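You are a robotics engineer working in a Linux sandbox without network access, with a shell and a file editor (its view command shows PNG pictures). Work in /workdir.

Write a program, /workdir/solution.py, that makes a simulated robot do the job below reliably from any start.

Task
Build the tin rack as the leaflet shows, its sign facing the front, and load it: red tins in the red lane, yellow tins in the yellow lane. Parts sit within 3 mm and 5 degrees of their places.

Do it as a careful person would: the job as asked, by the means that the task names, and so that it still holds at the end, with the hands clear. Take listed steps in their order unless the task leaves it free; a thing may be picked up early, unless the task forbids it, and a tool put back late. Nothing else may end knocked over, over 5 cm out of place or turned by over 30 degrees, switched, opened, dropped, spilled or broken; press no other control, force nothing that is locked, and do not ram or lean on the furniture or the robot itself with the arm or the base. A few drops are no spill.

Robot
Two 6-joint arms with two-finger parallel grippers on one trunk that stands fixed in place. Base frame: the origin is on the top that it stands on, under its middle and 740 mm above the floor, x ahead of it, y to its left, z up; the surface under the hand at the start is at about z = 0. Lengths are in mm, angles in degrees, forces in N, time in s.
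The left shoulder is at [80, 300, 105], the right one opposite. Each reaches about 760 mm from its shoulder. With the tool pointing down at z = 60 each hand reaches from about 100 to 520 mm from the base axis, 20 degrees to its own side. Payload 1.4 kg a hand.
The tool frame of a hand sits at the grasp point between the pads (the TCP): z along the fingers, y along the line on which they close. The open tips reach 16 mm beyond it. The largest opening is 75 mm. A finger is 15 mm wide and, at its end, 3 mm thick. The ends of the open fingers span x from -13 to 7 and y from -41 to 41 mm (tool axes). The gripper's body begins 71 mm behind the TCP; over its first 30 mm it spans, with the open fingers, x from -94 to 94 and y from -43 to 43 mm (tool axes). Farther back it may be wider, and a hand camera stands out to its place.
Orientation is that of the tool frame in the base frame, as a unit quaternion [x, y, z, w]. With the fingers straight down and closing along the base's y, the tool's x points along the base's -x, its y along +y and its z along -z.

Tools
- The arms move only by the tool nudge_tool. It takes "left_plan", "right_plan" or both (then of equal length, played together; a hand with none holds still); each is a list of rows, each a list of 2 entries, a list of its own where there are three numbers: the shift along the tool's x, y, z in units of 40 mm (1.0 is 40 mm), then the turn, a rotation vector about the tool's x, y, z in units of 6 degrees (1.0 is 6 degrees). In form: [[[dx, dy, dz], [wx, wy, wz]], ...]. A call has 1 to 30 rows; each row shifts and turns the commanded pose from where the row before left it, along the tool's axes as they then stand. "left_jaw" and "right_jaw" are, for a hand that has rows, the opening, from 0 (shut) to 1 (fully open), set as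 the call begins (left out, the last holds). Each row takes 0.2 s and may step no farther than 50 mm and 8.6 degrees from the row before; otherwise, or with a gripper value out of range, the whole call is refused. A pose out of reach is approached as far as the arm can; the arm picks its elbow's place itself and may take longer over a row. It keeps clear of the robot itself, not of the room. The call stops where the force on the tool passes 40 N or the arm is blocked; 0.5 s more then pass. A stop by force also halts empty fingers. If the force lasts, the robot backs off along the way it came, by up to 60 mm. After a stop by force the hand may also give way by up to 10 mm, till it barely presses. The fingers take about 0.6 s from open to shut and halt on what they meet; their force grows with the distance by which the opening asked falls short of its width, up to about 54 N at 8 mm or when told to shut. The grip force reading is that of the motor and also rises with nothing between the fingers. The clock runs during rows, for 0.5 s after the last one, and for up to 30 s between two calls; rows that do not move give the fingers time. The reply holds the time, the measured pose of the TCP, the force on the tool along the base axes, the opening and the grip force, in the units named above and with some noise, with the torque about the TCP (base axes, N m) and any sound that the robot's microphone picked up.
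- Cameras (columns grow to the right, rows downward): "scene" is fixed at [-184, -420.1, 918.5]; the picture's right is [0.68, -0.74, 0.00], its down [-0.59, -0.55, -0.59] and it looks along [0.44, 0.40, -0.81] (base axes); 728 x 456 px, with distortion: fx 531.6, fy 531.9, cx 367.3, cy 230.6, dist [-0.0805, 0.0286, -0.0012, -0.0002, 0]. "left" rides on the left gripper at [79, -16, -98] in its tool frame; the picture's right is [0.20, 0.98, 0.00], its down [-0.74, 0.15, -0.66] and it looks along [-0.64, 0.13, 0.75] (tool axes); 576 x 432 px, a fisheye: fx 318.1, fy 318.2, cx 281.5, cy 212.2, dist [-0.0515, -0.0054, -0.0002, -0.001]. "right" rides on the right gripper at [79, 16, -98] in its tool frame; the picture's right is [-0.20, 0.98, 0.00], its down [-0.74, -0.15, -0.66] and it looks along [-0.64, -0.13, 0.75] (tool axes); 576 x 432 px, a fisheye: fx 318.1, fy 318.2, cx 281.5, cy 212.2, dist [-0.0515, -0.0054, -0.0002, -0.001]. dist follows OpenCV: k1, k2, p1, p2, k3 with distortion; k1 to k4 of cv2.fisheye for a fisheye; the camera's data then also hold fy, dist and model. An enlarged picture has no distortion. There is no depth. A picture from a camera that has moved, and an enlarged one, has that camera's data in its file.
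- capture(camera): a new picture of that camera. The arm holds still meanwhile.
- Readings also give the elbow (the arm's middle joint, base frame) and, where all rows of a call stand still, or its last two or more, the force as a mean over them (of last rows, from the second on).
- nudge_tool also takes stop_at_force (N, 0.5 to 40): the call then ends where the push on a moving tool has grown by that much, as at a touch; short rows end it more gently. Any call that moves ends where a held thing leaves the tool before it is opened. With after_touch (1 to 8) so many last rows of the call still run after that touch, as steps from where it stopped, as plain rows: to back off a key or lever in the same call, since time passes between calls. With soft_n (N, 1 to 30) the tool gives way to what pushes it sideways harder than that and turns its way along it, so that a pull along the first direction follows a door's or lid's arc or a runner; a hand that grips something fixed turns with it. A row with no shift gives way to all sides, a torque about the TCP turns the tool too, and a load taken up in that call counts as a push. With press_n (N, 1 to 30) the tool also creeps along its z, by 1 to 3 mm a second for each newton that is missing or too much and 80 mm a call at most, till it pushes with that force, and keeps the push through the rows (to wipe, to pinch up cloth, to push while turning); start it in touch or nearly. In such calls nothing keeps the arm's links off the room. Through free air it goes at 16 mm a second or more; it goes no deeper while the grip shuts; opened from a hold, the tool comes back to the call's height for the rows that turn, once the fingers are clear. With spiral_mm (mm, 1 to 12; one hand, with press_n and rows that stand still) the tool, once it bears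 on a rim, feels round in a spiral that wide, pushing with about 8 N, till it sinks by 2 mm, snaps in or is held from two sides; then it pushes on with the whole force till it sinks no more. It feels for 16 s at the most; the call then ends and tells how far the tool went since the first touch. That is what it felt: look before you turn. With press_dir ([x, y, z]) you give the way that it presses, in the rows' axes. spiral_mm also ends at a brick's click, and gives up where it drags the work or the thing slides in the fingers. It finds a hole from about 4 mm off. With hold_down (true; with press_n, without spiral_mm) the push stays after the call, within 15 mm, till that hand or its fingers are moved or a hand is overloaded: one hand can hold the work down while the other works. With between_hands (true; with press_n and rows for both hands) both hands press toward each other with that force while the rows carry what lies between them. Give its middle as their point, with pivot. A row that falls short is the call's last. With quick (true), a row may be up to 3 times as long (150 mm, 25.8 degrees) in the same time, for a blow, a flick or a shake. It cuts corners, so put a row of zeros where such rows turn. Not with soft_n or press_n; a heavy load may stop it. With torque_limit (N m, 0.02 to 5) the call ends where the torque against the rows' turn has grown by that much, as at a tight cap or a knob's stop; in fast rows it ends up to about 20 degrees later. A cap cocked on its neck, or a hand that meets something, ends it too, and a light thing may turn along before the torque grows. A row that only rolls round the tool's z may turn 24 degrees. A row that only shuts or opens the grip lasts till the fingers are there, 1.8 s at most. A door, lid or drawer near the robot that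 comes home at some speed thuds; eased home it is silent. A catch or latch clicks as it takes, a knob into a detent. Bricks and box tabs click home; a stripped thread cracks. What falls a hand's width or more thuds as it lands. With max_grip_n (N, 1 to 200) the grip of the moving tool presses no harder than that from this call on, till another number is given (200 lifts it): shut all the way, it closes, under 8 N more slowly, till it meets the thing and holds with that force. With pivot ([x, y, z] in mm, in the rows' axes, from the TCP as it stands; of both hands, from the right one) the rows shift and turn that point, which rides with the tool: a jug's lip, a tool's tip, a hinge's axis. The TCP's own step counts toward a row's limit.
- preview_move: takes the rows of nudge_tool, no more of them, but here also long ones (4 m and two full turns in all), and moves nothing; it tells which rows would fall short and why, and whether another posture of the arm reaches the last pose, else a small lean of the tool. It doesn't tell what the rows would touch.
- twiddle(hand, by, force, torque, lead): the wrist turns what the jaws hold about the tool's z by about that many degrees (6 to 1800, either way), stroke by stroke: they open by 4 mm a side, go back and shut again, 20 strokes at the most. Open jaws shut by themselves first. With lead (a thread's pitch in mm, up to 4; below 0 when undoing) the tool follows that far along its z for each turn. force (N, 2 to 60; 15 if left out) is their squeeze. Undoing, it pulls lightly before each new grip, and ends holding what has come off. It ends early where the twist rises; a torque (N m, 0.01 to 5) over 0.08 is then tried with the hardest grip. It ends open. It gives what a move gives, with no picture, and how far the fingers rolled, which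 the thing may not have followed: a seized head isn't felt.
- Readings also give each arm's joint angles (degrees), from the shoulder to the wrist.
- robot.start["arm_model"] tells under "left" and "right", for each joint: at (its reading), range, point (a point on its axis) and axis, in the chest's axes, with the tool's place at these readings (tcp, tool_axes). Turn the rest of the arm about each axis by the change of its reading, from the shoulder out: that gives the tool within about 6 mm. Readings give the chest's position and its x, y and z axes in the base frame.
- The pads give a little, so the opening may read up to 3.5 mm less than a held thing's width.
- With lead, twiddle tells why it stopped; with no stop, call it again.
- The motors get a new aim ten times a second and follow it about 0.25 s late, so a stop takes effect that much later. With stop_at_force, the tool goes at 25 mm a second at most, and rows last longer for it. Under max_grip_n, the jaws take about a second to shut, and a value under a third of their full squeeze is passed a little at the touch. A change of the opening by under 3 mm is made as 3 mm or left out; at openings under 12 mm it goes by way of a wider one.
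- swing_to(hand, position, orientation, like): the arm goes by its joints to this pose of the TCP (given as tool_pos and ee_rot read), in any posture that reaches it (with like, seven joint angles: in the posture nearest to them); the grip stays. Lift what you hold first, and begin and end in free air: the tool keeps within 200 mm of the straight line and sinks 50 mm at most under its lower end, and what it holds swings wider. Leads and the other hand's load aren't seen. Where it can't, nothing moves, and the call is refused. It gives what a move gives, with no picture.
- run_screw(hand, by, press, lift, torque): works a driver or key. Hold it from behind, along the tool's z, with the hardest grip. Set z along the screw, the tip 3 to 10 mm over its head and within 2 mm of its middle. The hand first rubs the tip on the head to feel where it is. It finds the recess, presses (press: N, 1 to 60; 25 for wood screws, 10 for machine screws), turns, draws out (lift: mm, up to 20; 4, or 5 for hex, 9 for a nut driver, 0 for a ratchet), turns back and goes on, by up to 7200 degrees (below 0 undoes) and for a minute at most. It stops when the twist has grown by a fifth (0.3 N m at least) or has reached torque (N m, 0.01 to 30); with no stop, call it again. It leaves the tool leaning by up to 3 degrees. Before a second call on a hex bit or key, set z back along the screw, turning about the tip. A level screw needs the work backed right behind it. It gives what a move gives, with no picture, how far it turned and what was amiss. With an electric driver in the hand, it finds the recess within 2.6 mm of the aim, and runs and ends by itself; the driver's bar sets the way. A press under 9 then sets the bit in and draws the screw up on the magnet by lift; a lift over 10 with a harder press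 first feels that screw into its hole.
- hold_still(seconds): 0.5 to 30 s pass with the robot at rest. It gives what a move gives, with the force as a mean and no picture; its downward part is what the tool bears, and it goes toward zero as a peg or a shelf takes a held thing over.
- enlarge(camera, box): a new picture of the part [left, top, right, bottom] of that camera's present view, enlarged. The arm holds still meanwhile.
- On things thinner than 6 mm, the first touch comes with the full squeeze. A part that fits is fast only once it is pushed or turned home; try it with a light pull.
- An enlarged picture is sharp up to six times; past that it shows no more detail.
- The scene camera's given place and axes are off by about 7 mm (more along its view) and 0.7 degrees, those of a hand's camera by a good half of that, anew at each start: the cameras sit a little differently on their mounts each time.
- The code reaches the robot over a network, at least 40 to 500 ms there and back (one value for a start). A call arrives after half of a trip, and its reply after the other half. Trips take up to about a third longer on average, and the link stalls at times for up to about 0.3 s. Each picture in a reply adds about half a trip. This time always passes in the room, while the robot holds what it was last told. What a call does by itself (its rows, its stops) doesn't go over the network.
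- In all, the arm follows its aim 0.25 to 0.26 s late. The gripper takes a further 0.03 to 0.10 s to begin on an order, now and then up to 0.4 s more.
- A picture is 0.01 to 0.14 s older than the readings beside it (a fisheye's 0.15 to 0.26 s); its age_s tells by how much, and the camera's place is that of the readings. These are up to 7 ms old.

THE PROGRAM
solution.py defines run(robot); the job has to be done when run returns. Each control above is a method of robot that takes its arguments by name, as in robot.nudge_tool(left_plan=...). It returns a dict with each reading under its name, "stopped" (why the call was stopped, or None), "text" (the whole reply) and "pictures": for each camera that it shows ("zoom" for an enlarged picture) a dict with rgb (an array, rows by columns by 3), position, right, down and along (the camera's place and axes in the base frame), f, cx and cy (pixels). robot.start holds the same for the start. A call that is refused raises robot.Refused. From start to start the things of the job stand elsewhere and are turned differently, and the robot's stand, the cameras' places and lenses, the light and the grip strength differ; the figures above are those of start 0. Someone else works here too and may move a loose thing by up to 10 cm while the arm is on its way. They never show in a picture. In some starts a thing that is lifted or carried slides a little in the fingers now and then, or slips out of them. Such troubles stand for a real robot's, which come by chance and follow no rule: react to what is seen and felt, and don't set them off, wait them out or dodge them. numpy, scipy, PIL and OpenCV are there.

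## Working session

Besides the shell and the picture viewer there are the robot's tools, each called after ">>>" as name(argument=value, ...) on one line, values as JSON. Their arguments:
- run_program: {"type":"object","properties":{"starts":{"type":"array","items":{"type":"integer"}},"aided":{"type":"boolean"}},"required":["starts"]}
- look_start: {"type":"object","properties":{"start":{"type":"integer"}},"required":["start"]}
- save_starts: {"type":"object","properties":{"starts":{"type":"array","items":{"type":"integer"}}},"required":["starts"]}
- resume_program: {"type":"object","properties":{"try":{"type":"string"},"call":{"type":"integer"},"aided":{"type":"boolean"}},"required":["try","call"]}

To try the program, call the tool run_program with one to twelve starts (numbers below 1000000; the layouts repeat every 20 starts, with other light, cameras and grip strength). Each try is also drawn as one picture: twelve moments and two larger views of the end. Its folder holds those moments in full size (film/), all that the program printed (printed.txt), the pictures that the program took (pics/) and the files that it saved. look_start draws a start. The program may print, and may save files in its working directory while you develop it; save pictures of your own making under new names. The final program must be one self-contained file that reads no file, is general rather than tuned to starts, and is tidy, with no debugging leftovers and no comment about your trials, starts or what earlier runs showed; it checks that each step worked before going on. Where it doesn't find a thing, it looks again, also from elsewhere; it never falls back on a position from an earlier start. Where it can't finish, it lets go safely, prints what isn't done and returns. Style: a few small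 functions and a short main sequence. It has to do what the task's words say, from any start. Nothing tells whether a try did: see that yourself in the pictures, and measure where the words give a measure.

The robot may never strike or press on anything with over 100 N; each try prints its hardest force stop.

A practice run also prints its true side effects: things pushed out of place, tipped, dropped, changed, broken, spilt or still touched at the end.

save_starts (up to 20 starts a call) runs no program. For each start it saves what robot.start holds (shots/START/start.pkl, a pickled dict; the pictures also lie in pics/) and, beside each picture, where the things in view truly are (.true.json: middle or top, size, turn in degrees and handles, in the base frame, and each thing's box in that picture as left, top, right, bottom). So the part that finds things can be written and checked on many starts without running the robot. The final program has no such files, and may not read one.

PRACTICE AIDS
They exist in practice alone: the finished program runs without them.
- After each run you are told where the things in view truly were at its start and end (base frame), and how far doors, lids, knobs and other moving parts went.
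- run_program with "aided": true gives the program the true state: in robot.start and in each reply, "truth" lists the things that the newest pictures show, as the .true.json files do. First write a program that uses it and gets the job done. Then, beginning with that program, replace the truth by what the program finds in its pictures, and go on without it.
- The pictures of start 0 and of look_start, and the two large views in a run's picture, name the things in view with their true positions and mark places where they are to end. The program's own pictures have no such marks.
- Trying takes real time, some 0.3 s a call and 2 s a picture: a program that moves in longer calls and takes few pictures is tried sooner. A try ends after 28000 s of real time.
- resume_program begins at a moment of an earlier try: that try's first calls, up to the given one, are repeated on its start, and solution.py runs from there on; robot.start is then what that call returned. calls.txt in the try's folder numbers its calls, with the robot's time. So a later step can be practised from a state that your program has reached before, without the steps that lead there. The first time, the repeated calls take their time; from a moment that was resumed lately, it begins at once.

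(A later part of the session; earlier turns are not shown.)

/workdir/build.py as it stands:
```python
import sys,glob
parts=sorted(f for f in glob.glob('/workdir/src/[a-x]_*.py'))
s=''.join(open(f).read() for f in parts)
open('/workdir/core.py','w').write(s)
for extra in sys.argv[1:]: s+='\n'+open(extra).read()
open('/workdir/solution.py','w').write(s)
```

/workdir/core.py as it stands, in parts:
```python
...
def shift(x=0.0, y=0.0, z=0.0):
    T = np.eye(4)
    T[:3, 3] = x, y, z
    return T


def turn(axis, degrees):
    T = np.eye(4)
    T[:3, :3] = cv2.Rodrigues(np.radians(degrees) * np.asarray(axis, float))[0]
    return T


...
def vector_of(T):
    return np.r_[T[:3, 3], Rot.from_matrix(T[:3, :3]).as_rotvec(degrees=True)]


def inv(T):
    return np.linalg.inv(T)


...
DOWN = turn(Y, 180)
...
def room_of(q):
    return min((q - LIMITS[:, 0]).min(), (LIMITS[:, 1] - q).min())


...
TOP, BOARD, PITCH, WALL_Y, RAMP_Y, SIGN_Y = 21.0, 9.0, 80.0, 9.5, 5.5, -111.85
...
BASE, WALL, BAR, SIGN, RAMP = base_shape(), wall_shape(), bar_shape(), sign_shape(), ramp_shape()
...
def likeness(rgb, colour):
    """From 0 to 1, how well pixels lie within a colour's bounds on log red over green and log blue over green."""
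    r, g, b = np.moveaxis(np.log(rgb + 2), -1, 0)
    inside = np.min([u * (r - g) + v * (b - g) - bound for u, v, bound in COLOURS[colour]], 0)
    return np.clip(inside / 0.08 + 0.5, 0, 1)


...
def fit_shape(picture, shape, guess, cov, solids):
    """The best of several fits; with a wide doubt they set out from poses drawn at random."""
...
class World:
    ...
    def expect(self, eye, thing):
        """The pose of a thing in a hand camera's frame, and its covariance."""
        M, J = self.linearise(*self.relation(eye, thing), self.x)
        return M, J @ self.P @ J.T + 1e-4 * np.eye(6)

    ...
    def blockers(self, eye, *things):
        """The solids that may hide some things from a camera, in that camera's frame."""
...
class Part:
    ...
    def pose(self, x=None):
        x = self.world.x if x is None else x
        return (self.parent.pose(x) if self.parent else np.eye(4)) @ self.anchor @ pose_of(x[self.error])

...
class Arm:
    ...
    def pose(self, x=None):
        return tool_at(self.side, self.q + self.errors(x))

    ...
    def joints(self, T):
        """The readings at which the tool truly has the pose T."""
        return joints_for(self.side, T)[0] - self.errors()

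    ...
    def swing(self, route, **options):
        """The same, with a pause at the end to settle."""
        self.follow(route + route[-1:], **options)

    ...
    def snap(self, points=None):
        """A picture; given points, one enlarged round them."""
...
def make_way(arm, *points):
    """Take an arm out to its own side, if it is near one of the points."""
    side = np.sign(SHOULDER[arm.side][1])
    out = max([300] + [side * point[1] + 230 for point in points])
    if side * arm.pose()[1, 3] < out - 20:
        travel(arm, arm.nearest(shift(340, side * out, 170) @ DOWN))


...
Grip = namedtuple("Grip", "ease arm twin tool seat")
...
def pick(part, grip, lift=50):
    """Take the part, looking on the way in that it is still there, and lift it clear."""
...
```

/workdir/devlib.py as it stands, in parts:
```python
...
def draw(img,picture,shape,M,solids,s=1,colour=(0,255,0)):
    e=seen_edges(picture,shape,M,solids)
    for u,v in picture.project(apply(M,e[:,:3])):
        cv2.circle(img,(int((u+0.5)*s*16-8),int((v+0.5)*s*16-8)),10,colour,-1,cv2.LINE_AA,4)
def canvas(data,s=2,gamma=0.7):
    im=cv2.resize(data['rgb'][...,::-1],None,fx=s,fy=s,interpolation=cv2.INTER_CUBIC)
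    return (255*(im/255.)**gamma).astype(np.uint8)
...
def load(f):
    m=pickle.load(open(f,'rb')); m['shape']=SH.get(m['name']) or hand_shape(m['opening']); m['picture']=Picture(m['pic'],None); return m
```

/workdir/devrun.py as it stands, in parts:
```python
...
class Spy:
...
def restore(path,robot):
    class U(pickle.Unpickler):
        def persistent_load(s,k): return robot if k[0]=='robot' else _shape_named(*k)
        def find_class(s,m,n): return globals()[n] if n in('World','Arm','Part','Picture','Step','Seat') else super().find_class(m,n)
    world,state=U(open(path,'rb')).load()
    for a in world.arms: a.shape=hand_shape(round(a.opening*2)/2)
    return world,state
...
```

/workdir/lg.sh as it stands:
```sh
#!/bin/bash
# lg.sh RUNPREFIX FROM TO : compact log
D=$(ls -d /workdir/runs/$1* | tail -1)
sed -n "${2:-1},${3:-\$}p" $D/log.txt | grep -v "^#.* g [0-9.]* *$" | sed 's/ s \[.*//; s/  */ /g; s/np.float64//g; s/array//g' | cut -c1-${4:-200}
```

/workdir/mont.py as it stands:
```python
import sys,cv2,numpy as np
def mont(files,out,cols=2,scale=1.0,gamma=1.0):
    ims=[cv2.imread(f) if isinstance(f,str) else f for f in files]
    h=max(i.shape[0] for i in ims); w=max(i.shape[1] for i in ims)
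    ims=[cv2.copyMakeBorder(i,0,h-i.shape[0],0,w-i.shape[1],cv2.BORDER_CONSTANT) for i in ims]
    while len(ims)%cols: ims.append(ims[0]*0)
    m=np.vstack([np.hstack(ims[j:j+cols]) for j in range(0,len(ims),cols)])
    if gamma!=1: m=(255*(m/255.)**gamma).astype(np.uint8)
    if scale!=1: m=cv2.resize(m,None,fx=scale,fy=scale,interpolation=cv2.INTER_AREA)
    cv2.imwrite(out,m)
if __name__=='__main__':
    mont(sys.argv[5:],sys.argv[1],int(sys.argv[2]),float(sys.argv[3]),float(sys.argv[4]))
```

```bash
cd /workdir; ./sm.sh 032 | cut -c1-330; ./lg.sh 032_start50 1 40 130; cd runs/032_start50; python3 ../../mont.py ../../v/m0.png 3 0.75 1 $(ls pics/0*_left.png | head -6)
```

```text
## /workdir/runs/032_start48

0@55/114s NOTE ends 0 [ 7.73 -3.76 -5.06] ramp 0.4 w5.51 NOTE ends 1 [22. 0.61 -0.02] ramp 0.75 w2.19 c2.75 F0.7 S0.4 H0.8/-0.4
1@110/214s NOTE ends 0 [-1.44 -0.24 0.73] ramp 0.72 w1.59 c1.87 F-0.4 S-0.1 H1.3/-0.2
2@142/274s wall 1.0 w1.74 c1.56 F-0.6 S-0.3 H1.1/-0.8
3@176/338s wall 1.0 w1.68 c0.6 F-0.0 S-0.0 H1.0/-0.4
4@206/397s wall 1.0 w2.29 c1.06 F0.1 S1.2 H0.3/-0.4
5@243/471s cross bar 0.87 w2.66 c1.13 F10.6 c0.62 F14.8 c0.78 F10.9 c0.98 F10.4 c0.79 F1.1 S0.9 H1.4/-0.5
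6@319/635s cross bar 0.87 w3.14 c1.47 F0.6 S-0.6 H1.3/-1.0
7@351/706s sign 0.62 w4.86 <o177r sign 0.65/0.45 [0,0,0,0,0,0]> c3.59 c0.66 F0.5 S-0.0 H0.7/0.3
8@385/783s red tin 0.83 c1.97 F1.2 <o195r red  0.68/0.44 [0,0,0,0,0,0]> S-0.8 H2.1/-0.0
9@418/869s red tin 0.83 c3.72 c0.8 F0.5 S-0.6 H1.2/-0.3
10@448/935s red tin 0.61 c1.16 F-1.8 <o208l red  0.67/0.48 [0,0,0,0,0,0]> <o208l red  0.67/0.48 [0,0,0,0,0,0]> <o208l red  0.69/0.48 [0,0,0,0,0,0]> S-2.3 H1.7/-0.3
11@479/1016s yellow tin 0.88 <o211r yell 0.65/0.44 [0,1,-1,0,0,0]> c3.63 c0.87 F0.8 S0.9 H2.8/1.8
12@510/1085s yellow tin 0.88 <o218r yell 0.67/0.47 [-1,0,0,0,0,0]> c2.57 F0.1 S-0.2 H1.3/-0.7
13@542/1153s yellow tin 0.39 c3.03 c2.43 F-5.5 S-3.0 H0.6/0.1
14@577/1224s
## /workdir/runs/032_start49

0@43/80s NOTE ends 1 [10.47 1.37 0.45] ramp 0.4 w3.79 NOTE ends 0 [22.47 0.48 0.31] ramp 0.75 w3.71 c3.56 c1.3 F-0.5 S-0.3 H0.8/-0.4
1@104/186s NOTE ends 0 [ 3.91 1.48 -3.1 ] ramp 0.4 w2.52 H73.9/5.1 NOTE ends 0 [22.56 0.6 0.07] ramp 0.75 w2.37 c1.97 F-0.6 S-0.4 H1.1/-0.5
2@161/288s wall 1.0 w1.73 c1.39 F1.5 S1.4 H0.3/-0.4
3@194/354s wall 1.0 w1.75 c0.4 F-0.1 S-0.5 H0.4/-0.8
4@226/421s wall 1.0 w2.22 c4.19 c2.35 F0.9 S-0.8 H0.4/-0.8
5@267/502s cross bar 0.87 w3.11 c2.51 F0.5 S-0.6 H1.0/-0.4
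6@299/564s cross bar 0.87 w3.46 c1.96 F-0.9 S-0.4 H0.8/-0.8
7@331/627s sign 0.62 w5.43 c0.52 F-0.7 S-1.5 <o181l sign 0.68/0.42 [0,0,0,1,0,0]> H2.5/-1.4
8@360/681s red tin 0.83 <o187r red  0.69/0.53 [0,0,0,0,0,0]> c2.7 F0.5 S-1.2 H1.8/-0.3
9@393/758s red tin 0.88 c2.46 F0.9 <o194r red  0.66/0.51 [0,0,0,0,0,0]> <o194r red  0.66/0.51 [0,0,0,0,0,0]> <o194r red  0.66/0.51 [0,0,0,0,0,0]> S-1.2 H1.3/0.4
10@422/825s red tin 0.24 <o197l red  0.66/0.43 [1,0,1,0,0,0]> c3.21 c1.62 F-3.7 S-5.1 H2.5/0.0
11@460/924s yellow tin 0.83 c3.75 c0.77 F0.4 S-0.4 H2.0/-0.6
12@493/1000s yellow tin 0.88 c1.74 F-0.1 S-1.0 H0.9/-0.2
13@522/1061s yellow tin 0.32 c0.62 F-4.8 S-6.0 H1.3/-1.1
14@549/1117s
## /workdir/runs/032_start50

## /workdir/runs/032_start71

0@46/101s turn 3.1 0 [220. 19.59 55. ] [330. 29.59 -2. ] left turn -2.2 -78 [200. 50.76 55. ] [315. -9.24 -2. ] left SYNC stopped in row 6 (left hand): the held thing left the tool; the commanded pose is now MISHAP stopped in row 6 (left hand): the held thing left the tool; the commanded pose is n
0m1@82/181s MISHAP the base can't be found
0m2@161/412s MISHAP the base can't be found
0m3@235/625s MISHAP the base can't be found
0m4@309/854s
 o001 l hand 0.96/0.89/74 d [ 1.29 2.47 -1.24 -0.4 0.13 0.14]
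friction [0.23 0.51 0.45 0.3 0.41 0.25]
 o002 r hand 0.96/0.85/74 d [ 4.82 -2.11 -2.55 0.44 0.2 -0.15]
friction [0.21 0.54 0.45 0.32 0.26 0.29]
 o003 l base 0.42/0.29/572 d [-14.25 -20.69 25.72 -4.05 -3.2 -4.04]
 o003 l base 0.42/0.27/719 d [ 11.5 -12.82 -16.78 -2.75 1.78 -4.37]
 o004 l base 0.39/0.28/806 d [-22.51 9.95 -19.35 2.45 -2.04 -4.41]
 o004 l base 0.40/0.27/817 d [ 5.81 -8.43 -21.01 -1.29 1.82 -4.38]
 o005 l base 0.41/0.21/556 d [49.43 1.96 41.21 -3.04 -6.27 -2.97]
 o005 l base 0.35/0.24/530 d [ 18.21 -15.29 -17.86 -1.63 -1.72 -2.27]
 o006 l base 0.44/0.32/540 d [ 20.06 -10.59 35.8 -3.47 -3.53 -4.65]
 o006 l base 0.40/0.26/651 d [-31.89 18.66 39.28 3.44 4.53 -9.16]
 o007 l base 0.41/0.28/658 d [-12.08 -35.66 24.35 -4.48 -0.06 -4.91]
 o007 l base 0.40/0.32/777 d [ 7.96 14.9 -16.86 -0.28 -2.65 -4.6 ]
 o008 l base 0.77/0.51/324 d [-23.26 34.07 32.81 -5. 3.02 -19.24]
 o008 l base 1.00/0.98/264 d [ 23.85 -36.29 30.95 1.09 -4.04 -19.85]
 o009 l base 0.43/0.32/757 d [-13.16 0.72 -25.15 2.93 1.65 -1.31]
 o009 l base 0.49/0.37/792 d [ 12.94 -4.75 -23.73 -1.52 -2.13 -1.2 ]
 o010 l base 0.43/0.30/805 d [-11.88 2.98 -27.95 2.5 2.44 -1.75]
 o010 l base 0.42/0.32/801 d [ 12.28 -0.89 -29.33 -2.91 -2.52 -1.83]
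```

View /workdir/v/m0.png

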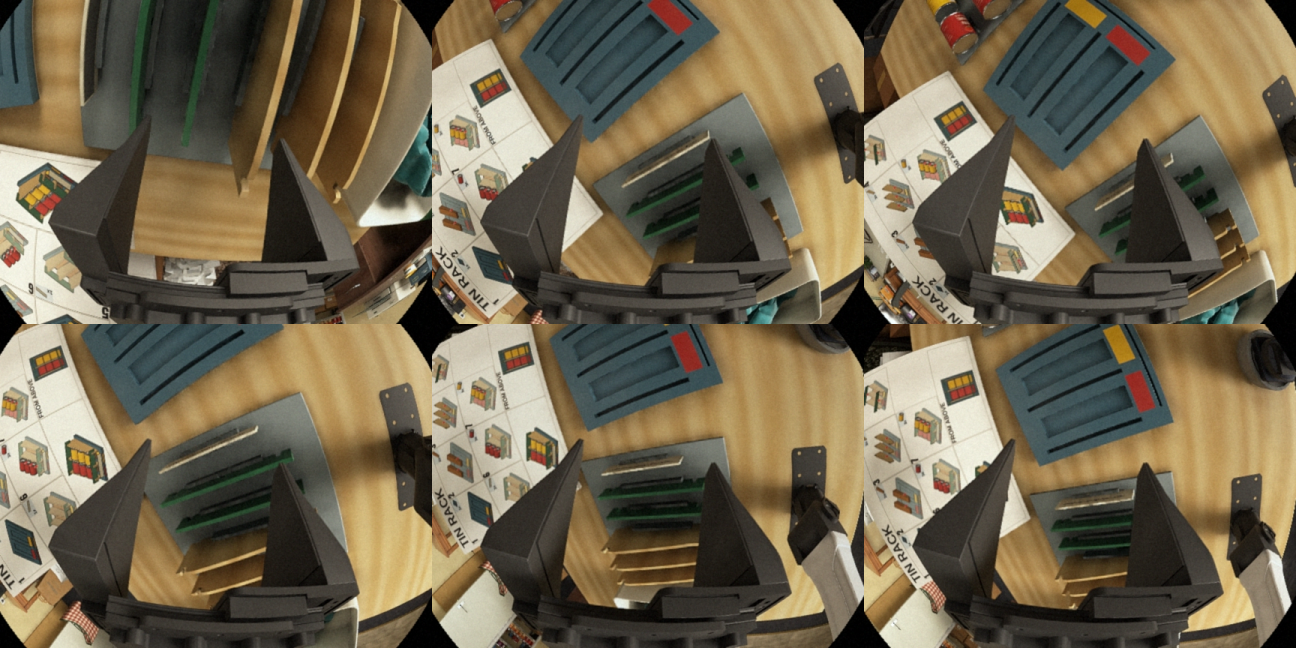

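```bash
cd /workdir; sed -n 1,40p runs/032_start50/log.txt | grep "o00[348]" | sed 's/  */ /g'; python3 - <<'P'
from devlib import *
ims=[]
for n in (3,4,10):
    m=load(f'runs/032_start50/m{n:03d}_0.pkl'); im=canvas(m['pic'],1,0.7)
    draw(im,m['picture'],m['shape'],m['guess'],[],1,(0,255,255)); draw(im,m['picture'],m['shape'],m['pose'],[],1,(0,0,255))
    lk=(likeness(m['picture'].image,'blue')*255).astype(np.uint8)
    ims.append(np.vstack([im[:300],cv2.cvtColor(lk,cv2.COLOR_GRAY2BGR)[:300]]))
cv2.imwrite('v/m0.png',cv2.resize(np.hstack(ims),None,fx=0.8,fy=0.8))
P
```

```text
 o003 l base 0.42/0.29/572 d [-14.25 -20.69 25.72 -4.05 -3.2 -4.04] s [20.3 14.96 15.96 1.77 2.98 5.29] 0.4s
 o003 l base 0.42/0.27/719 d [ 11.5 -12.82 -16.78 -2.75 1.78 -4.37] s [20.3 14.96 15.96 1.77 2.98 5.29] 0.4s
 o004 l base 0.39/0.28/806 d [-22.51 9.95 -19.35 2.45 -2.04 -4.41] s [19.59 15.79 15.76 1.92 2.98 5.24] 0.3s
 o004 l base 0.40/0.27/817 d [ 5.81 -8.43 -21.01 -1.29 1.82 -4.38] s [19.59 15.79 15.76 1.92 2.98 5.24] 0.4s
 o008 l base 0.77/0.51/324 d [-23.26 34.07 32.81 -5. 3.02 -19.24] s [16.6 19.67 19.16 2.41 2.44 5.31] 0.3s
 o008 l base 1.00/0.98/264 d [ 23.85 -36.29 30.95 1.09 -4.04 -19.85] s [16.6 19.67 19.16 2.41 2.44 5.31] 0.1s
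```

View /workdir/v/m0.png

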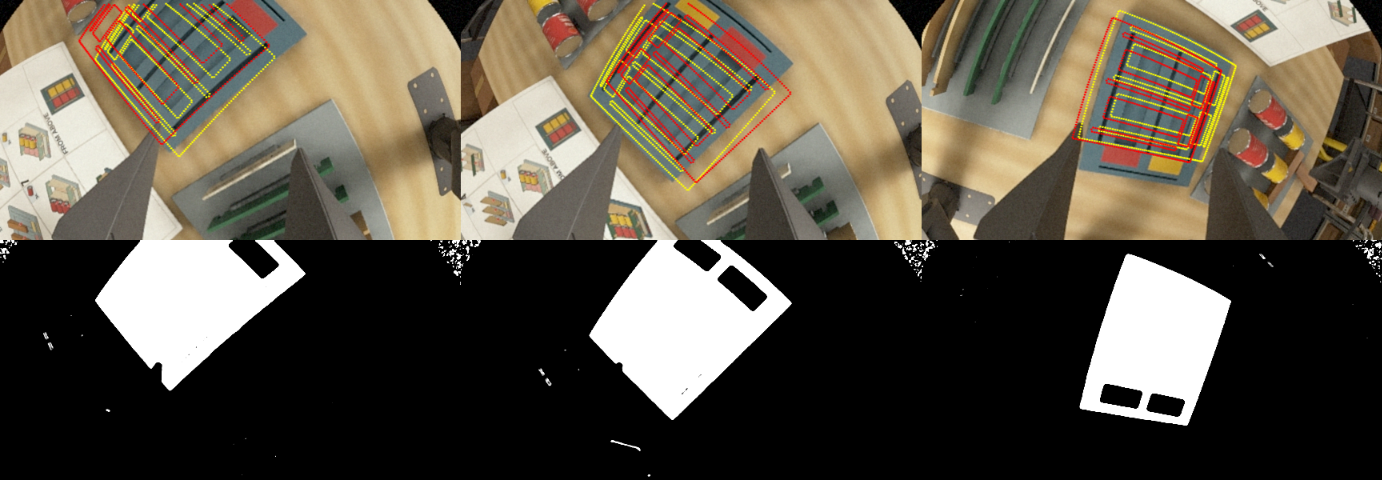

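```bash
cd /workdir; L=$(grep -n "^turn" runs/032_start71/log.txt | tail -1 | cut -d: -f1); grep -n "^ramp" runs/032_start71/log.txt; sed -n "$((L-12)),$((L+30))p" runs/032_start71/log.txt | sed 's/ s \[.*//; s/  */ /g' | cut -c1-170; python3 mont.py v/m0.png 2 1 1 runs/032_start71/film/0[1-2]*.png runs/032_start71/film/11*.png runs/032_start71/o02[12].jpg
```

```text
97:ramp [ 329.32 -388.61    8.22   -3.72   -0.96    6.49]
98:ramp [ 162.75 -111.1     2.35    0.16    0.29   77.03]
#60 106s l 11 p [213.1 17.9 91.3] f [ -1. 3. -17.] q [59 21 88 72 86 -1] g 44.4 
base [215.8 14.24 57.83 -1.4 1.67 30.04] [ 0.05 -3.45 -2.61 2.81 -1.28 0.17]
#61 109s l 10 p [211.6 15.8 86.5] f [ 2. -3. -15.] q [ 63 20 89 71 85 -27] g 44.4 
base [214.27 12.34 53.8 -1.5 1.76 0.26] [ 0.04 -3.74 -2.41 3.18 0.3 0.18]
#62 111s l 6 p [320.2 29.9 86.1] f [ -3. 4. -16.] q [ 49 32 72 77 86 -42] g 44.4 
base [323.42 27.37 54.16 -0.94 1.37 0.24] [ 0.03 -3.52 -2.98 3.29 1.46 0.22]
#63 113s l 6 p [323.1 28.1 35.9] f [ 2. -4. -8.] q [ 49 34 81 66 86 -42] g 44.4 
base [326.72 25.45 4.08 -0.95 0.71 0.18] [ 0.03 -3.52 -2.98 3.29 1.46 0.22]
#64 114s l 3 {'left_jaw': 0.7} p [325.5 28.3 65.4] f [-1. 1. -1.] q [ 49 30 79 69 87 -42] g 54.5 
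#65 116s l 7 p [323.8 38.3 153.7] f [-0. 1. -1.] q [ 49 26 65 84 89 -42] g 54.5 
#67 120s l 12 {'left_jaw': 1.0} p [249.5 94.3 252.6] f [ 1. -1. 2.] q [ 70 -12 95 81 113 -90] g 74.5 
 o017 l base 0.90/0.79/803 d [-2.69 -6.21 0.63 -0.36 0.03 -0.3 ]
turn -2.2 -78 [200. 50.76 55. ] [315. -9.24 -2. ] left
#70 128s l 12 {'left_jaw': 0.9} p [322.5 28.2 93. ] f [-1. 1. -1.] q [ 50 33 70 78 88 -41] g 66.5 
 o018 l base 0.99/0.97/596 d [-2.32 -1.09 2.01 -0.07 0.03 0.16]
#72 130s l 5 p [319.7 27.3 53.9] f [-1. 2. 1.] q [ 50 33 78 70 88 -40] g 66.5 
 o019 l base 0.99/0.97/554 d [-1.23 -0.64 0.09 -0.03 0.11 -0.17]
#74 132s l 3 p [320.7 24.7 33.8] f [ 1. -0. 2.] q [ 50 34 81 66 88 -40] g 66.5 
#75 134s l 3 {'left_jaw': 0.0} p [321.9 25.8 32.9] f [-2. 2. -0.] q [ 50 34 81 66 88 -40] g 44.6 
#76 136s l 7 p [323.8 19.6 60.9] f [ -3. 3. -17.] q [ 50 38 70 76 87 -41] g 44.6 
#77 138s l 6 p [321.8 22.9 68.4] f [ 3. -5. -15.] q [ 49 36 71 76 86 -41] g 44.6 
base [326.78 21.61 35.67 0.41 1.88 0.17] [ 0.13 -4. -2.04 3.89 1.52 0.14]
#78 140s l 6 p [215.9 50.8 90.6] f [ 4. -5. -14.] q [ 60 15 96 71 87 -30] g 44.6 
base [221.29 48.06 58.26 -0.3 0.71 0.23] [ 0.07 -3.47 -2.27 3.45 2.05 0.09]
#79 142s l 7 p [193.4 55. 87.4] f [ 1. -2. -15.] q [ 66 10 102 69 88 -44] g 44.6 
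base [198.96 51.95 55.67 0.05 0.25 -19.57] [-0.01 -3.44 -2.3 3.25 2.17 0.18]
#80 144s l 6 p [188.8 56.4 86.2] f [ 3. -5. -14.] q [ 69 6 107 69 86 -74] g 44.6 
base [194.01 53.27 55.28 -0.27 1.43 -52.09] [ 0.01 -3.45 -2.26 2.54 2.95 0.07]
#81 146s l 6 p [187.8 61.2 85.2] f [ 1. -3. -15.] q [ 69 1 112 70 86 -100] g 44.6 
base [193.26 58.43 54.75 -0.17 2.15 -78.32] [-0.11 -3.27 -2.44 1.3 3.74 0.19]
#82 148s l 6 p [317.5 -8.7 113.7] f [ 0. -1. 0.] q [ 56 23 80 75 91 -112] g 0.0 stopped in row 6 (left hand): the held thing left the tool; the commanded pose is now the 
SYNC stopped in row 6 (left hand): the held thing left the tool; the commanded pose is now the measured one [ -55.81 21.91 80.1 75.13 1.01 -112.84] [-0.11 -3.27 -2.44 1.3
MISHAP stopped in row 6 (left hand): the held thing left the tool; the commanded pose is now the measured one
== checkpoint 0m1 call 82 real 181 {'nudg': 90, 'prev': 18, 'capt': 41}
#83 150s l 3 {'left_jaw': 0.9} p [317. -9.1 113.4] f [-0. -0. -0.] q [ 56 23 80 75 90 -112] g 66.9 
#84 152s l 3 p [316.2 -10.1 142.6] f [-2. 2. -2.] q [ 56 23 73 82 90 -112] g 66.9 
#86 158s l 25 p [333.8 296.5 169.9] f [ 3. -1. 1.] q [ 0 9 84 85 88 -1] g 66.9 
#88 161s r 9 {'right_jaw': 1.0} p [263.8 -91.3 247.8] f [ 0. -0. 1.] q [24 -6 91 79 65 66] g 75.0 
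 o020 r base 0.28/0.21/744 d [-2.27 -1.87 -0.67 -0.57 0.95 0.18]
 o020 r base 0.37/0.24/751 d [ 5.27 -22.12 1.56 0.58 0.2 0.93]
 o020 r base 0.48/0.17/776 d [-0.1 -2.93 7.04 -0.98 -0.41 -4.54]
 o020 r base 0.54/0.11/773 d [-0.1 3.72 5.55 0.6 0.39 -4.51]
#91 177s r 9 p [ 337.6 -298.5 171.9] f [1. 1. 0.] q [ 0 10 83 85 89 -1] g 75.0 
```

```bash
cd /workdir; cat > exp7.py <<'P'
def run(robot):
    robot=Spy(robot)
    path=glob.glob('/workdir/runs/032_start71/ck_0_*.pkl')[0]
    world,(found,k0)=restore(path,robot); base,arm=world.base,world.left
    tool=shift(z=TOP+10)@turn(Z,SIDE)@DOWN
    if room_of(arm.joints(base.pose()@tool))<5: tool=tool@turn(Z,180)
    make_way(arm.other, base.pose()[:3, 3])
    pick(base,Grip(1,arm,np.eye(4),tool,None),36)
    t0=robot.last['time']
    for k in range(14):
        p=arm.snap(); M,_=world.expect(arm,base)
        f=fit_shape(p,BASE,M,np.diag([3,3,3,1,1,1])**2,world.blockers(arm,base))
        print(round(robot.last['time']-t0,1),round(f.share,2),vector_of(inv(M)@f.pose),robot.last['left_finger_gap'],robot.last['left_finger_force'],np.round(robot.last['left_wrist_force']))
        q=arm.aim
        if k<6: robot.hold_still(seconds=2)
        else: arm.swing([q+[4,0,0,0,0,-10],q+[8,0,0,0,0,-20],q+[4,0,0,0,0,-10],q])
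SIDE=90
P
python3 build.py devrun.py exp7.py; ls runs/032_start71/ck_0_*; python3 - <<'P'
from devlib import *
for n in (3,4,5,6,7,9,10):
    m=load(f'runs/032_start50/m{n:03d}_0.pkl')
    print(n,[round(fit_shape(m['picture'],BASE,m['guess']@turn(Z,y),turn2@m['cov']@turn2.T,m['blockers']).share,2) for y in (90,270) for turn2 in [block_diag(*[turn(Z,-y)[:3,:3]]*2)]])
P
```

```text
runs/032_start71/ck_0_46.pkl
3 [np.float64(0.73), np.float64(0.71)]
4 [np.float64(0.76), np.float64(0.98)]
5 [np.float64(0.54), np.float64(0.57)]
6 [np.float64(0.71), np.float64(0.7)]
7 [np.float64(0.78), np.float64(0.98)]
9 [np.float64(0.73), np.float64(0.72)]
10 [np.float64(0.75), np.float64(0.95)]
```

>>> resume_program(try="032_start71", call=46)

```text
start 71: the program ran to its end; ended at 135 s after 38 calls; force stops 0; side effects: rack base is still touched; picture: runs/033_start71/film.png
truly, at the start (base frame, mm): tin rack base middle [366.0, 44.0, 11.0], turned 91.0 degrees; lane wall middle [299.0, 431.0, 51.0], turned -91.0 degrees; lane wall middle [299.0, 385.0, 51.0], turned -91.0 degrees; lane wall middle [298.0, 339.0, 51.0], turned -91.0 degrees; cross bar middle [298.0, 293.0, 27.0], turned -1.0 degrees; cross bar middle [297.0, 247.0, 27.0], turned -1.0 degrees; lane ramp middle [157.0, -111.0, 16.0], turned -13.0 degrees; lane ramp middle [324.0, -382.0, 25.0], turned -83.0 degrees; tomato paste tin middle [254.0, -194.0, 36.0], turned -92.0 degrees; tomato paste tin middle [342.0, -198.0, 36.0], turned -92.0 degrees; tomato paste tin middle [430.0, -201.0, 36.0], turned -92.0 degrees; chilli paste tin middle [250.0, -294.0, 36.0], turned -92.0 degrees; chilli paste tin middle [338.0, -298.0, 36.0], turned -92.0 degrees; chilli paste tin middle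 [426.0, -301.0, 36.0], turned -92.0 degrees; rack sign middle [296.0, 201.0, 27.0], turned -1.0 degrees; tin board middle [337.0, -311.0, 9.0], turned -92.0 degrees
truly, at the end (base frame, mm): tin rack base middle [363.0, 43.0, 37.0], turned 92.0 degrees; lane wall middle [300.0, 443.0, 51.0], turned -91.0 degrees; lane wall middle [300.0, 397.0, 51.0], turned -91.0 degrees; lane wall middle [299.0, 351.0, 51.0], turned -91.0 degrees; cross bar middle [299.0, 305.0, 27.0], turned -1.0 degrees; cross bar middle [298.0, 259.0, 27.0], turned -1.0 degrees; lane ramp middle [157.0, -111.0, 16.0], turned -13.0 degrees; lane ramp middle [324.0, -382.0, 25.0], turned -83.0 degrees; tomato paste tin middle [254.0, -194.0, 36.0], turned -92.0 degrees; tomato paste tin middle [342.0, -198.0, 36.0], turned -92.0 degrees; tomato paste tin middle [430.0, -201.0, 36.0], turned -92.0 degrees; chilli paste tin middle [250.0, -294.0, 36.0], turned -92.0 degrees; chilli paste tin middle [338.0, -298.0, 36.0], turned -92.0 degrees; chilli paste tin middle [426.0, -301.0, 36.0], turned -92.0 degrees; rack sign middle [298.0, 214.0, 27.0], turned -1.0 degrees; tin board middle [337.0, -311.0, 9.0], turned -92.0 degrees
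0.0 0.99 [ 0.   -0.68 -0.04 -0.2  -0.02 -0.05] 44.6 56.4 [ -5.   4. -16.]
3.3 0.99 [-0.01 -0.64 -0.04 -0.18 -0.02 -0.06] 44.6 56.9 [ -6.   3. -16.]
6.7 0.99 [-0.   -0.6  -0.04 -0.19 -0.01 -0.06] 44.6 56.9 [ -4.   4. -15.]
10.1 0.98 [-0.   -0.58 -0.03 -0.19 -0.01 -0.06] 44.6 57.4 [ -5.   3. -16.]
13.5 0.99 [-0.01 -0.57 -0.04 -0.19 -0.02 -0.06] 44.6 57.1 [ -4.   2. -15.]
16.9 0.99 [-0.01 -0.55 -0.03 -0.18 -0.01 -0.06] 44.6 56.6 [ -4.   2. -16.]
20.3 0.99 [-0.   -0.55 -0.03 -0.18 -0.02 -0.05] 44.6 57.2 [ -4.   3. -16.]
22.9 0.99 [ 0.04 -0.58 -0.13 -0.28 -0.12  0.11] 44.6 57.1 [ -3.   2. -15.]
25.7 0.99 [ 0.05 -0.51 -0.17  0.02 -0.21  0.2 ] 44.6 57.3 [ -2.   2. -16.]
28.5 0.99 [ 0.07 -0.42 -0.18  0.13 -0.24  0.25] 44.6 56.7 [  1.  -1. -16.]
31.3 0.98 [ 0.08 -0.42 -0.19  0.19 -0.25  0.26] 44.6 56.6 [  0.  -0. -17.]
34.1 0.98 [ 0.08 -0.38 -0.19  0.24 -0.25  0.27] 44.6 56.9 [ -0.   0. -17.]
37.0 0.98 [ 0.08 -0.37 -0.19  0.26 -0.26  0.27] 44.6 57.2 [ -2.   1. -16.]
39.8 0.99 [ 0.08 -0.36 -0.17  0.26 -0.27  0.28] 44.6 57.1 [  4.  -2. -16.]
```

```bash
cd /workdir; L=$(grep -n "checkpoint 5 " runs/032_start48/log.txt | cut -d: -f1); M=$(grep -n "checkpoint 6 " runs/032_start48/log.txt | cut -d: -f1); sed -n "$L,${M}p" runs/032_start48/log.txt | grep -v "^hover\|wall\|base" | sed 's/ s \[.*//; s/  */ /g; s/ q \[.*//' | grep -v "^#.* l [2-6] p.* f \[[-0-9. ]* -\?[012]\.\]" | cut -c1-130 | head -90
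```

```text
== checkpoint 5 call 243 real 471 {'nudg': 252, 'prev': 28, 'capt': 101, 'enla': 38}
home? True [-266.77 -64.98 -58.6 0.12 0.09 86.32] 362.7 -58.5
grip cross bar 0.87 [-26. 0. 31.97] [ 0.17 0. -0.98] [0. 1. 0.] [ 0. 101.5 68. 0. 0. 0. ] left
watch 2.66 [ 23.61 -13.29 100.61 69.97 29.98 46.21]
#245 338s l 13 {'left_jaw': 0.4} p [261.1 384.1 101.8] f [3. 1. 2.]
 o117 l cross bar 0.92/0.36/143 d [-0.53 0.95 -0.68 0.01 0.1 -0.23]
 o118 l cross bar 0.81/0.28/150 d [-1.1 -0.74 -1.31 -0.11 0.31 -0.14]
 o118 l cross bar 0.81/0.28/150 d [-1.1 -0.74 -1.31 -0.11 0.31 -0.14]
#250 343s l 3 {'left_jaw': 0.0} p [267.9 385.8 40.1] f [-0. 0. 0.]
rise [-1.58 0.18 19.95]
#254 350s l 15 p [381.5 150.9 153.8] f [-2. 1. -1.]
 o121 r cross bar 0.99/0.94/168 d [1. 0.56 2.1 0.27 0.08 0.13]
 o122 l cross bar 0.81/0.57/99 d [ 0.6 -0.27 -0.09 -0.31 0.01 -0.05]
 o125 r cross bar 0.97/0.92/169 d [ 0.03 0.1 -0.08 0.06 -0.03 0.01]
 o126 l cross bar 0.88/0.72/99 d [ 0.16 -0.03 -0.1 -0.09 -0. -0.03]
change 1.13
entry (0, 0) [ 0.01 -0.25 6.31 -0.1 -0.32 -0.1 ] lean -0.4
#265 365s l 5 p [380.9 153.5 109.2] f [ 3. -1. 4.]
lag 5.4 5.4 3.0
#266 366s l 2 p [380.9 153.4 108.9] f [ 1. -0. 4.]
lag 5.1 7.1 2.7
#267 368s l 2 p [381. 153.3 108.8] f [ 2. -0. 5.]
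lag 5.0 9.1 3.6
#268 368s l 2 p [380.9 153.3 108.4] f [-2. 2. 4.]
lag 4.6 10.7 3.0
#269 370s l 2 p [380.9 153. 108.4] f [-1. 1. 6.]
lag 4.6 12.7 4.4
felt [ 0.85 -0.82 10.28 0.58 -0.2 -0.37] 10.6
 o129 r cross bar 0.98/0.94/168 d [-0.22 0.06 -0.16 0.03 -0.07 0.01]
 o130 l cross bar 0.84/0.68/99 d [ 0.22 -0.03 -0.04 -0.08 0.02 -0.02]
change 0.62
entry (1.5, 1.2) [ 1.33 0.84 7.18 -0.1 -0.12 0. ] lean -0.4
#277 382s l 5 p [382.8 152.3 113.2] f [ 3. -0. 6.]
lag 9.3 9.3 5.2
#278 383s l 2 p [383. 152.7 112.7] f [-1. 1. 7.]
lag 8.8 10.9 5.6
#279 384s l 2 p [383.2 152.3 112.6] f [-2. 2. 5.]
lag 8.7 12.8 4.4
felt [ 1.79 1.88 14.51 1.37 -0.14 -0.33] 14.8
 o133 r cross bar 0.99/0.96/168 d [-0.02 0.08 0.24 0.03 -0. 0.01]
 o134 l cross bar 0.87/0.74/99 d [ 0.07 -0.01 -0.08 -0.03 -0. -0.01]
change 0.78
entry (-1.5, -1.2) [-1.1 -1.75 5.05 -0.52 0.25 0.05] lean -0.4
#286 394s l 5 p [380. 155.5 109.6] f [ 3. -3. 3.]
lag 5.8 5.8 3.2
#287 395s l 2 p [379.9 155.7 109.2] f [ 1. -0. 5.]
lag 5.4 7.4 4.7
#288 396s l 2 p [379.9 155.5 108.7] f [-1. 0. 4.]
lag 4.9 8.9 3.9
#289 397s l 2 p [380.4 155.4 108.5] f [-3. 0. 4.]
lag 4.7 10.8 3.9
#290 398s l 2 p [380.6 154.3 108.4] f [-4. 2. 4.]
lag 4.6 12.7 4.0
felt [-0.43 -0.43 10.33 0.59 -0.3 -0.51] 10.9
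 o137 r cross bar 0.98/0.94/170 d [-0. 0.06 0.08 0.02 -0.04 0.03]
 o138 l cross bar 0.87/0.77/99 d [-0.01 -0. -0.07 -0.03 -0.01 -0. ]
change 0.98
entry (1.5, -1.2) [ 1.24 -0.82 6.38 0.22 0.18 0.09] lean -0.5
#299 412s l 5 p [380.1 152.4 109.5] f [ 2. -0. 3.]
lag 5.5 5.5 3.0
#300 412s l 2 p [380.2 152.5 109. ] f [-0. 0. 5.]
lag 5.0 7.0 4.5
#301 414s l 2 p [379.9 152.5 108.9] f [1. 0. 5.]
lag 4.9 9.0 5.2
#302 415s l 2 p [379.9 152.3 108.8] f [-0. 0. 6.]
lag 4.8 10.9 5.4
#303 416s l 2 p [380.2 152.9 108.6] f [-1. 1. 7.]
lag 4.6 12.7 6.8
felt [ 1.07 -0.93 10.26 0.47 -0.09 -0.05] 10.4
 o141 r cross bar 0.95/0.84/168 d [-0.01 0.05 0.01 0.02 -0.01 0.02]
 o142 l cross bar 0.90/0.78/99 d [-0.01 -0. -0.07 -0.02 -0.01 -0. ]
change 0.79
entry (-1.5, 1.2) [-2.15 0.76 6.05 0. -0.02 -0. ] lean -0.4
lag 2.2 2.2 -0.2
felt [-0.89 2.05 0.47 0.44 -0.37 -0.36] 1.1
 o145 r cross bar 0.99/0.98/103 d [-0.29 0.01 0.09 -0.01 -0.08 -0.01]
 o146 l cross bar 0.86/0.74/83 d [ 0.31 -0.02 -0.02 0. -0.03 -0. ]
seen [-0.87 0.75 0.43 0.3 -0.28 -0.39] 0.9
#316 433s l 3 {'left_jaw': 0.2} p [382. 156. 97.9] f [-0. 0. -1.]
 o149 r cross bar 0.99/0.96/127 d [ 0.1 0.12 -1.4 -0.42 0.23 0. ]
 o150 l cross bar 0.87/0.65/146 d [ 0.73 -0.52 0.27 0.12 -0.07 -0.1 ]
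home? True [-0.53 0.41 -0.68 -0.01 -0.12 -0.47] 1.4 -0.5
== checkpoint 6 call 319 real 635 {'nudg': 368, 'prev': 29, 'capt': 122, 'enla': 51}
```

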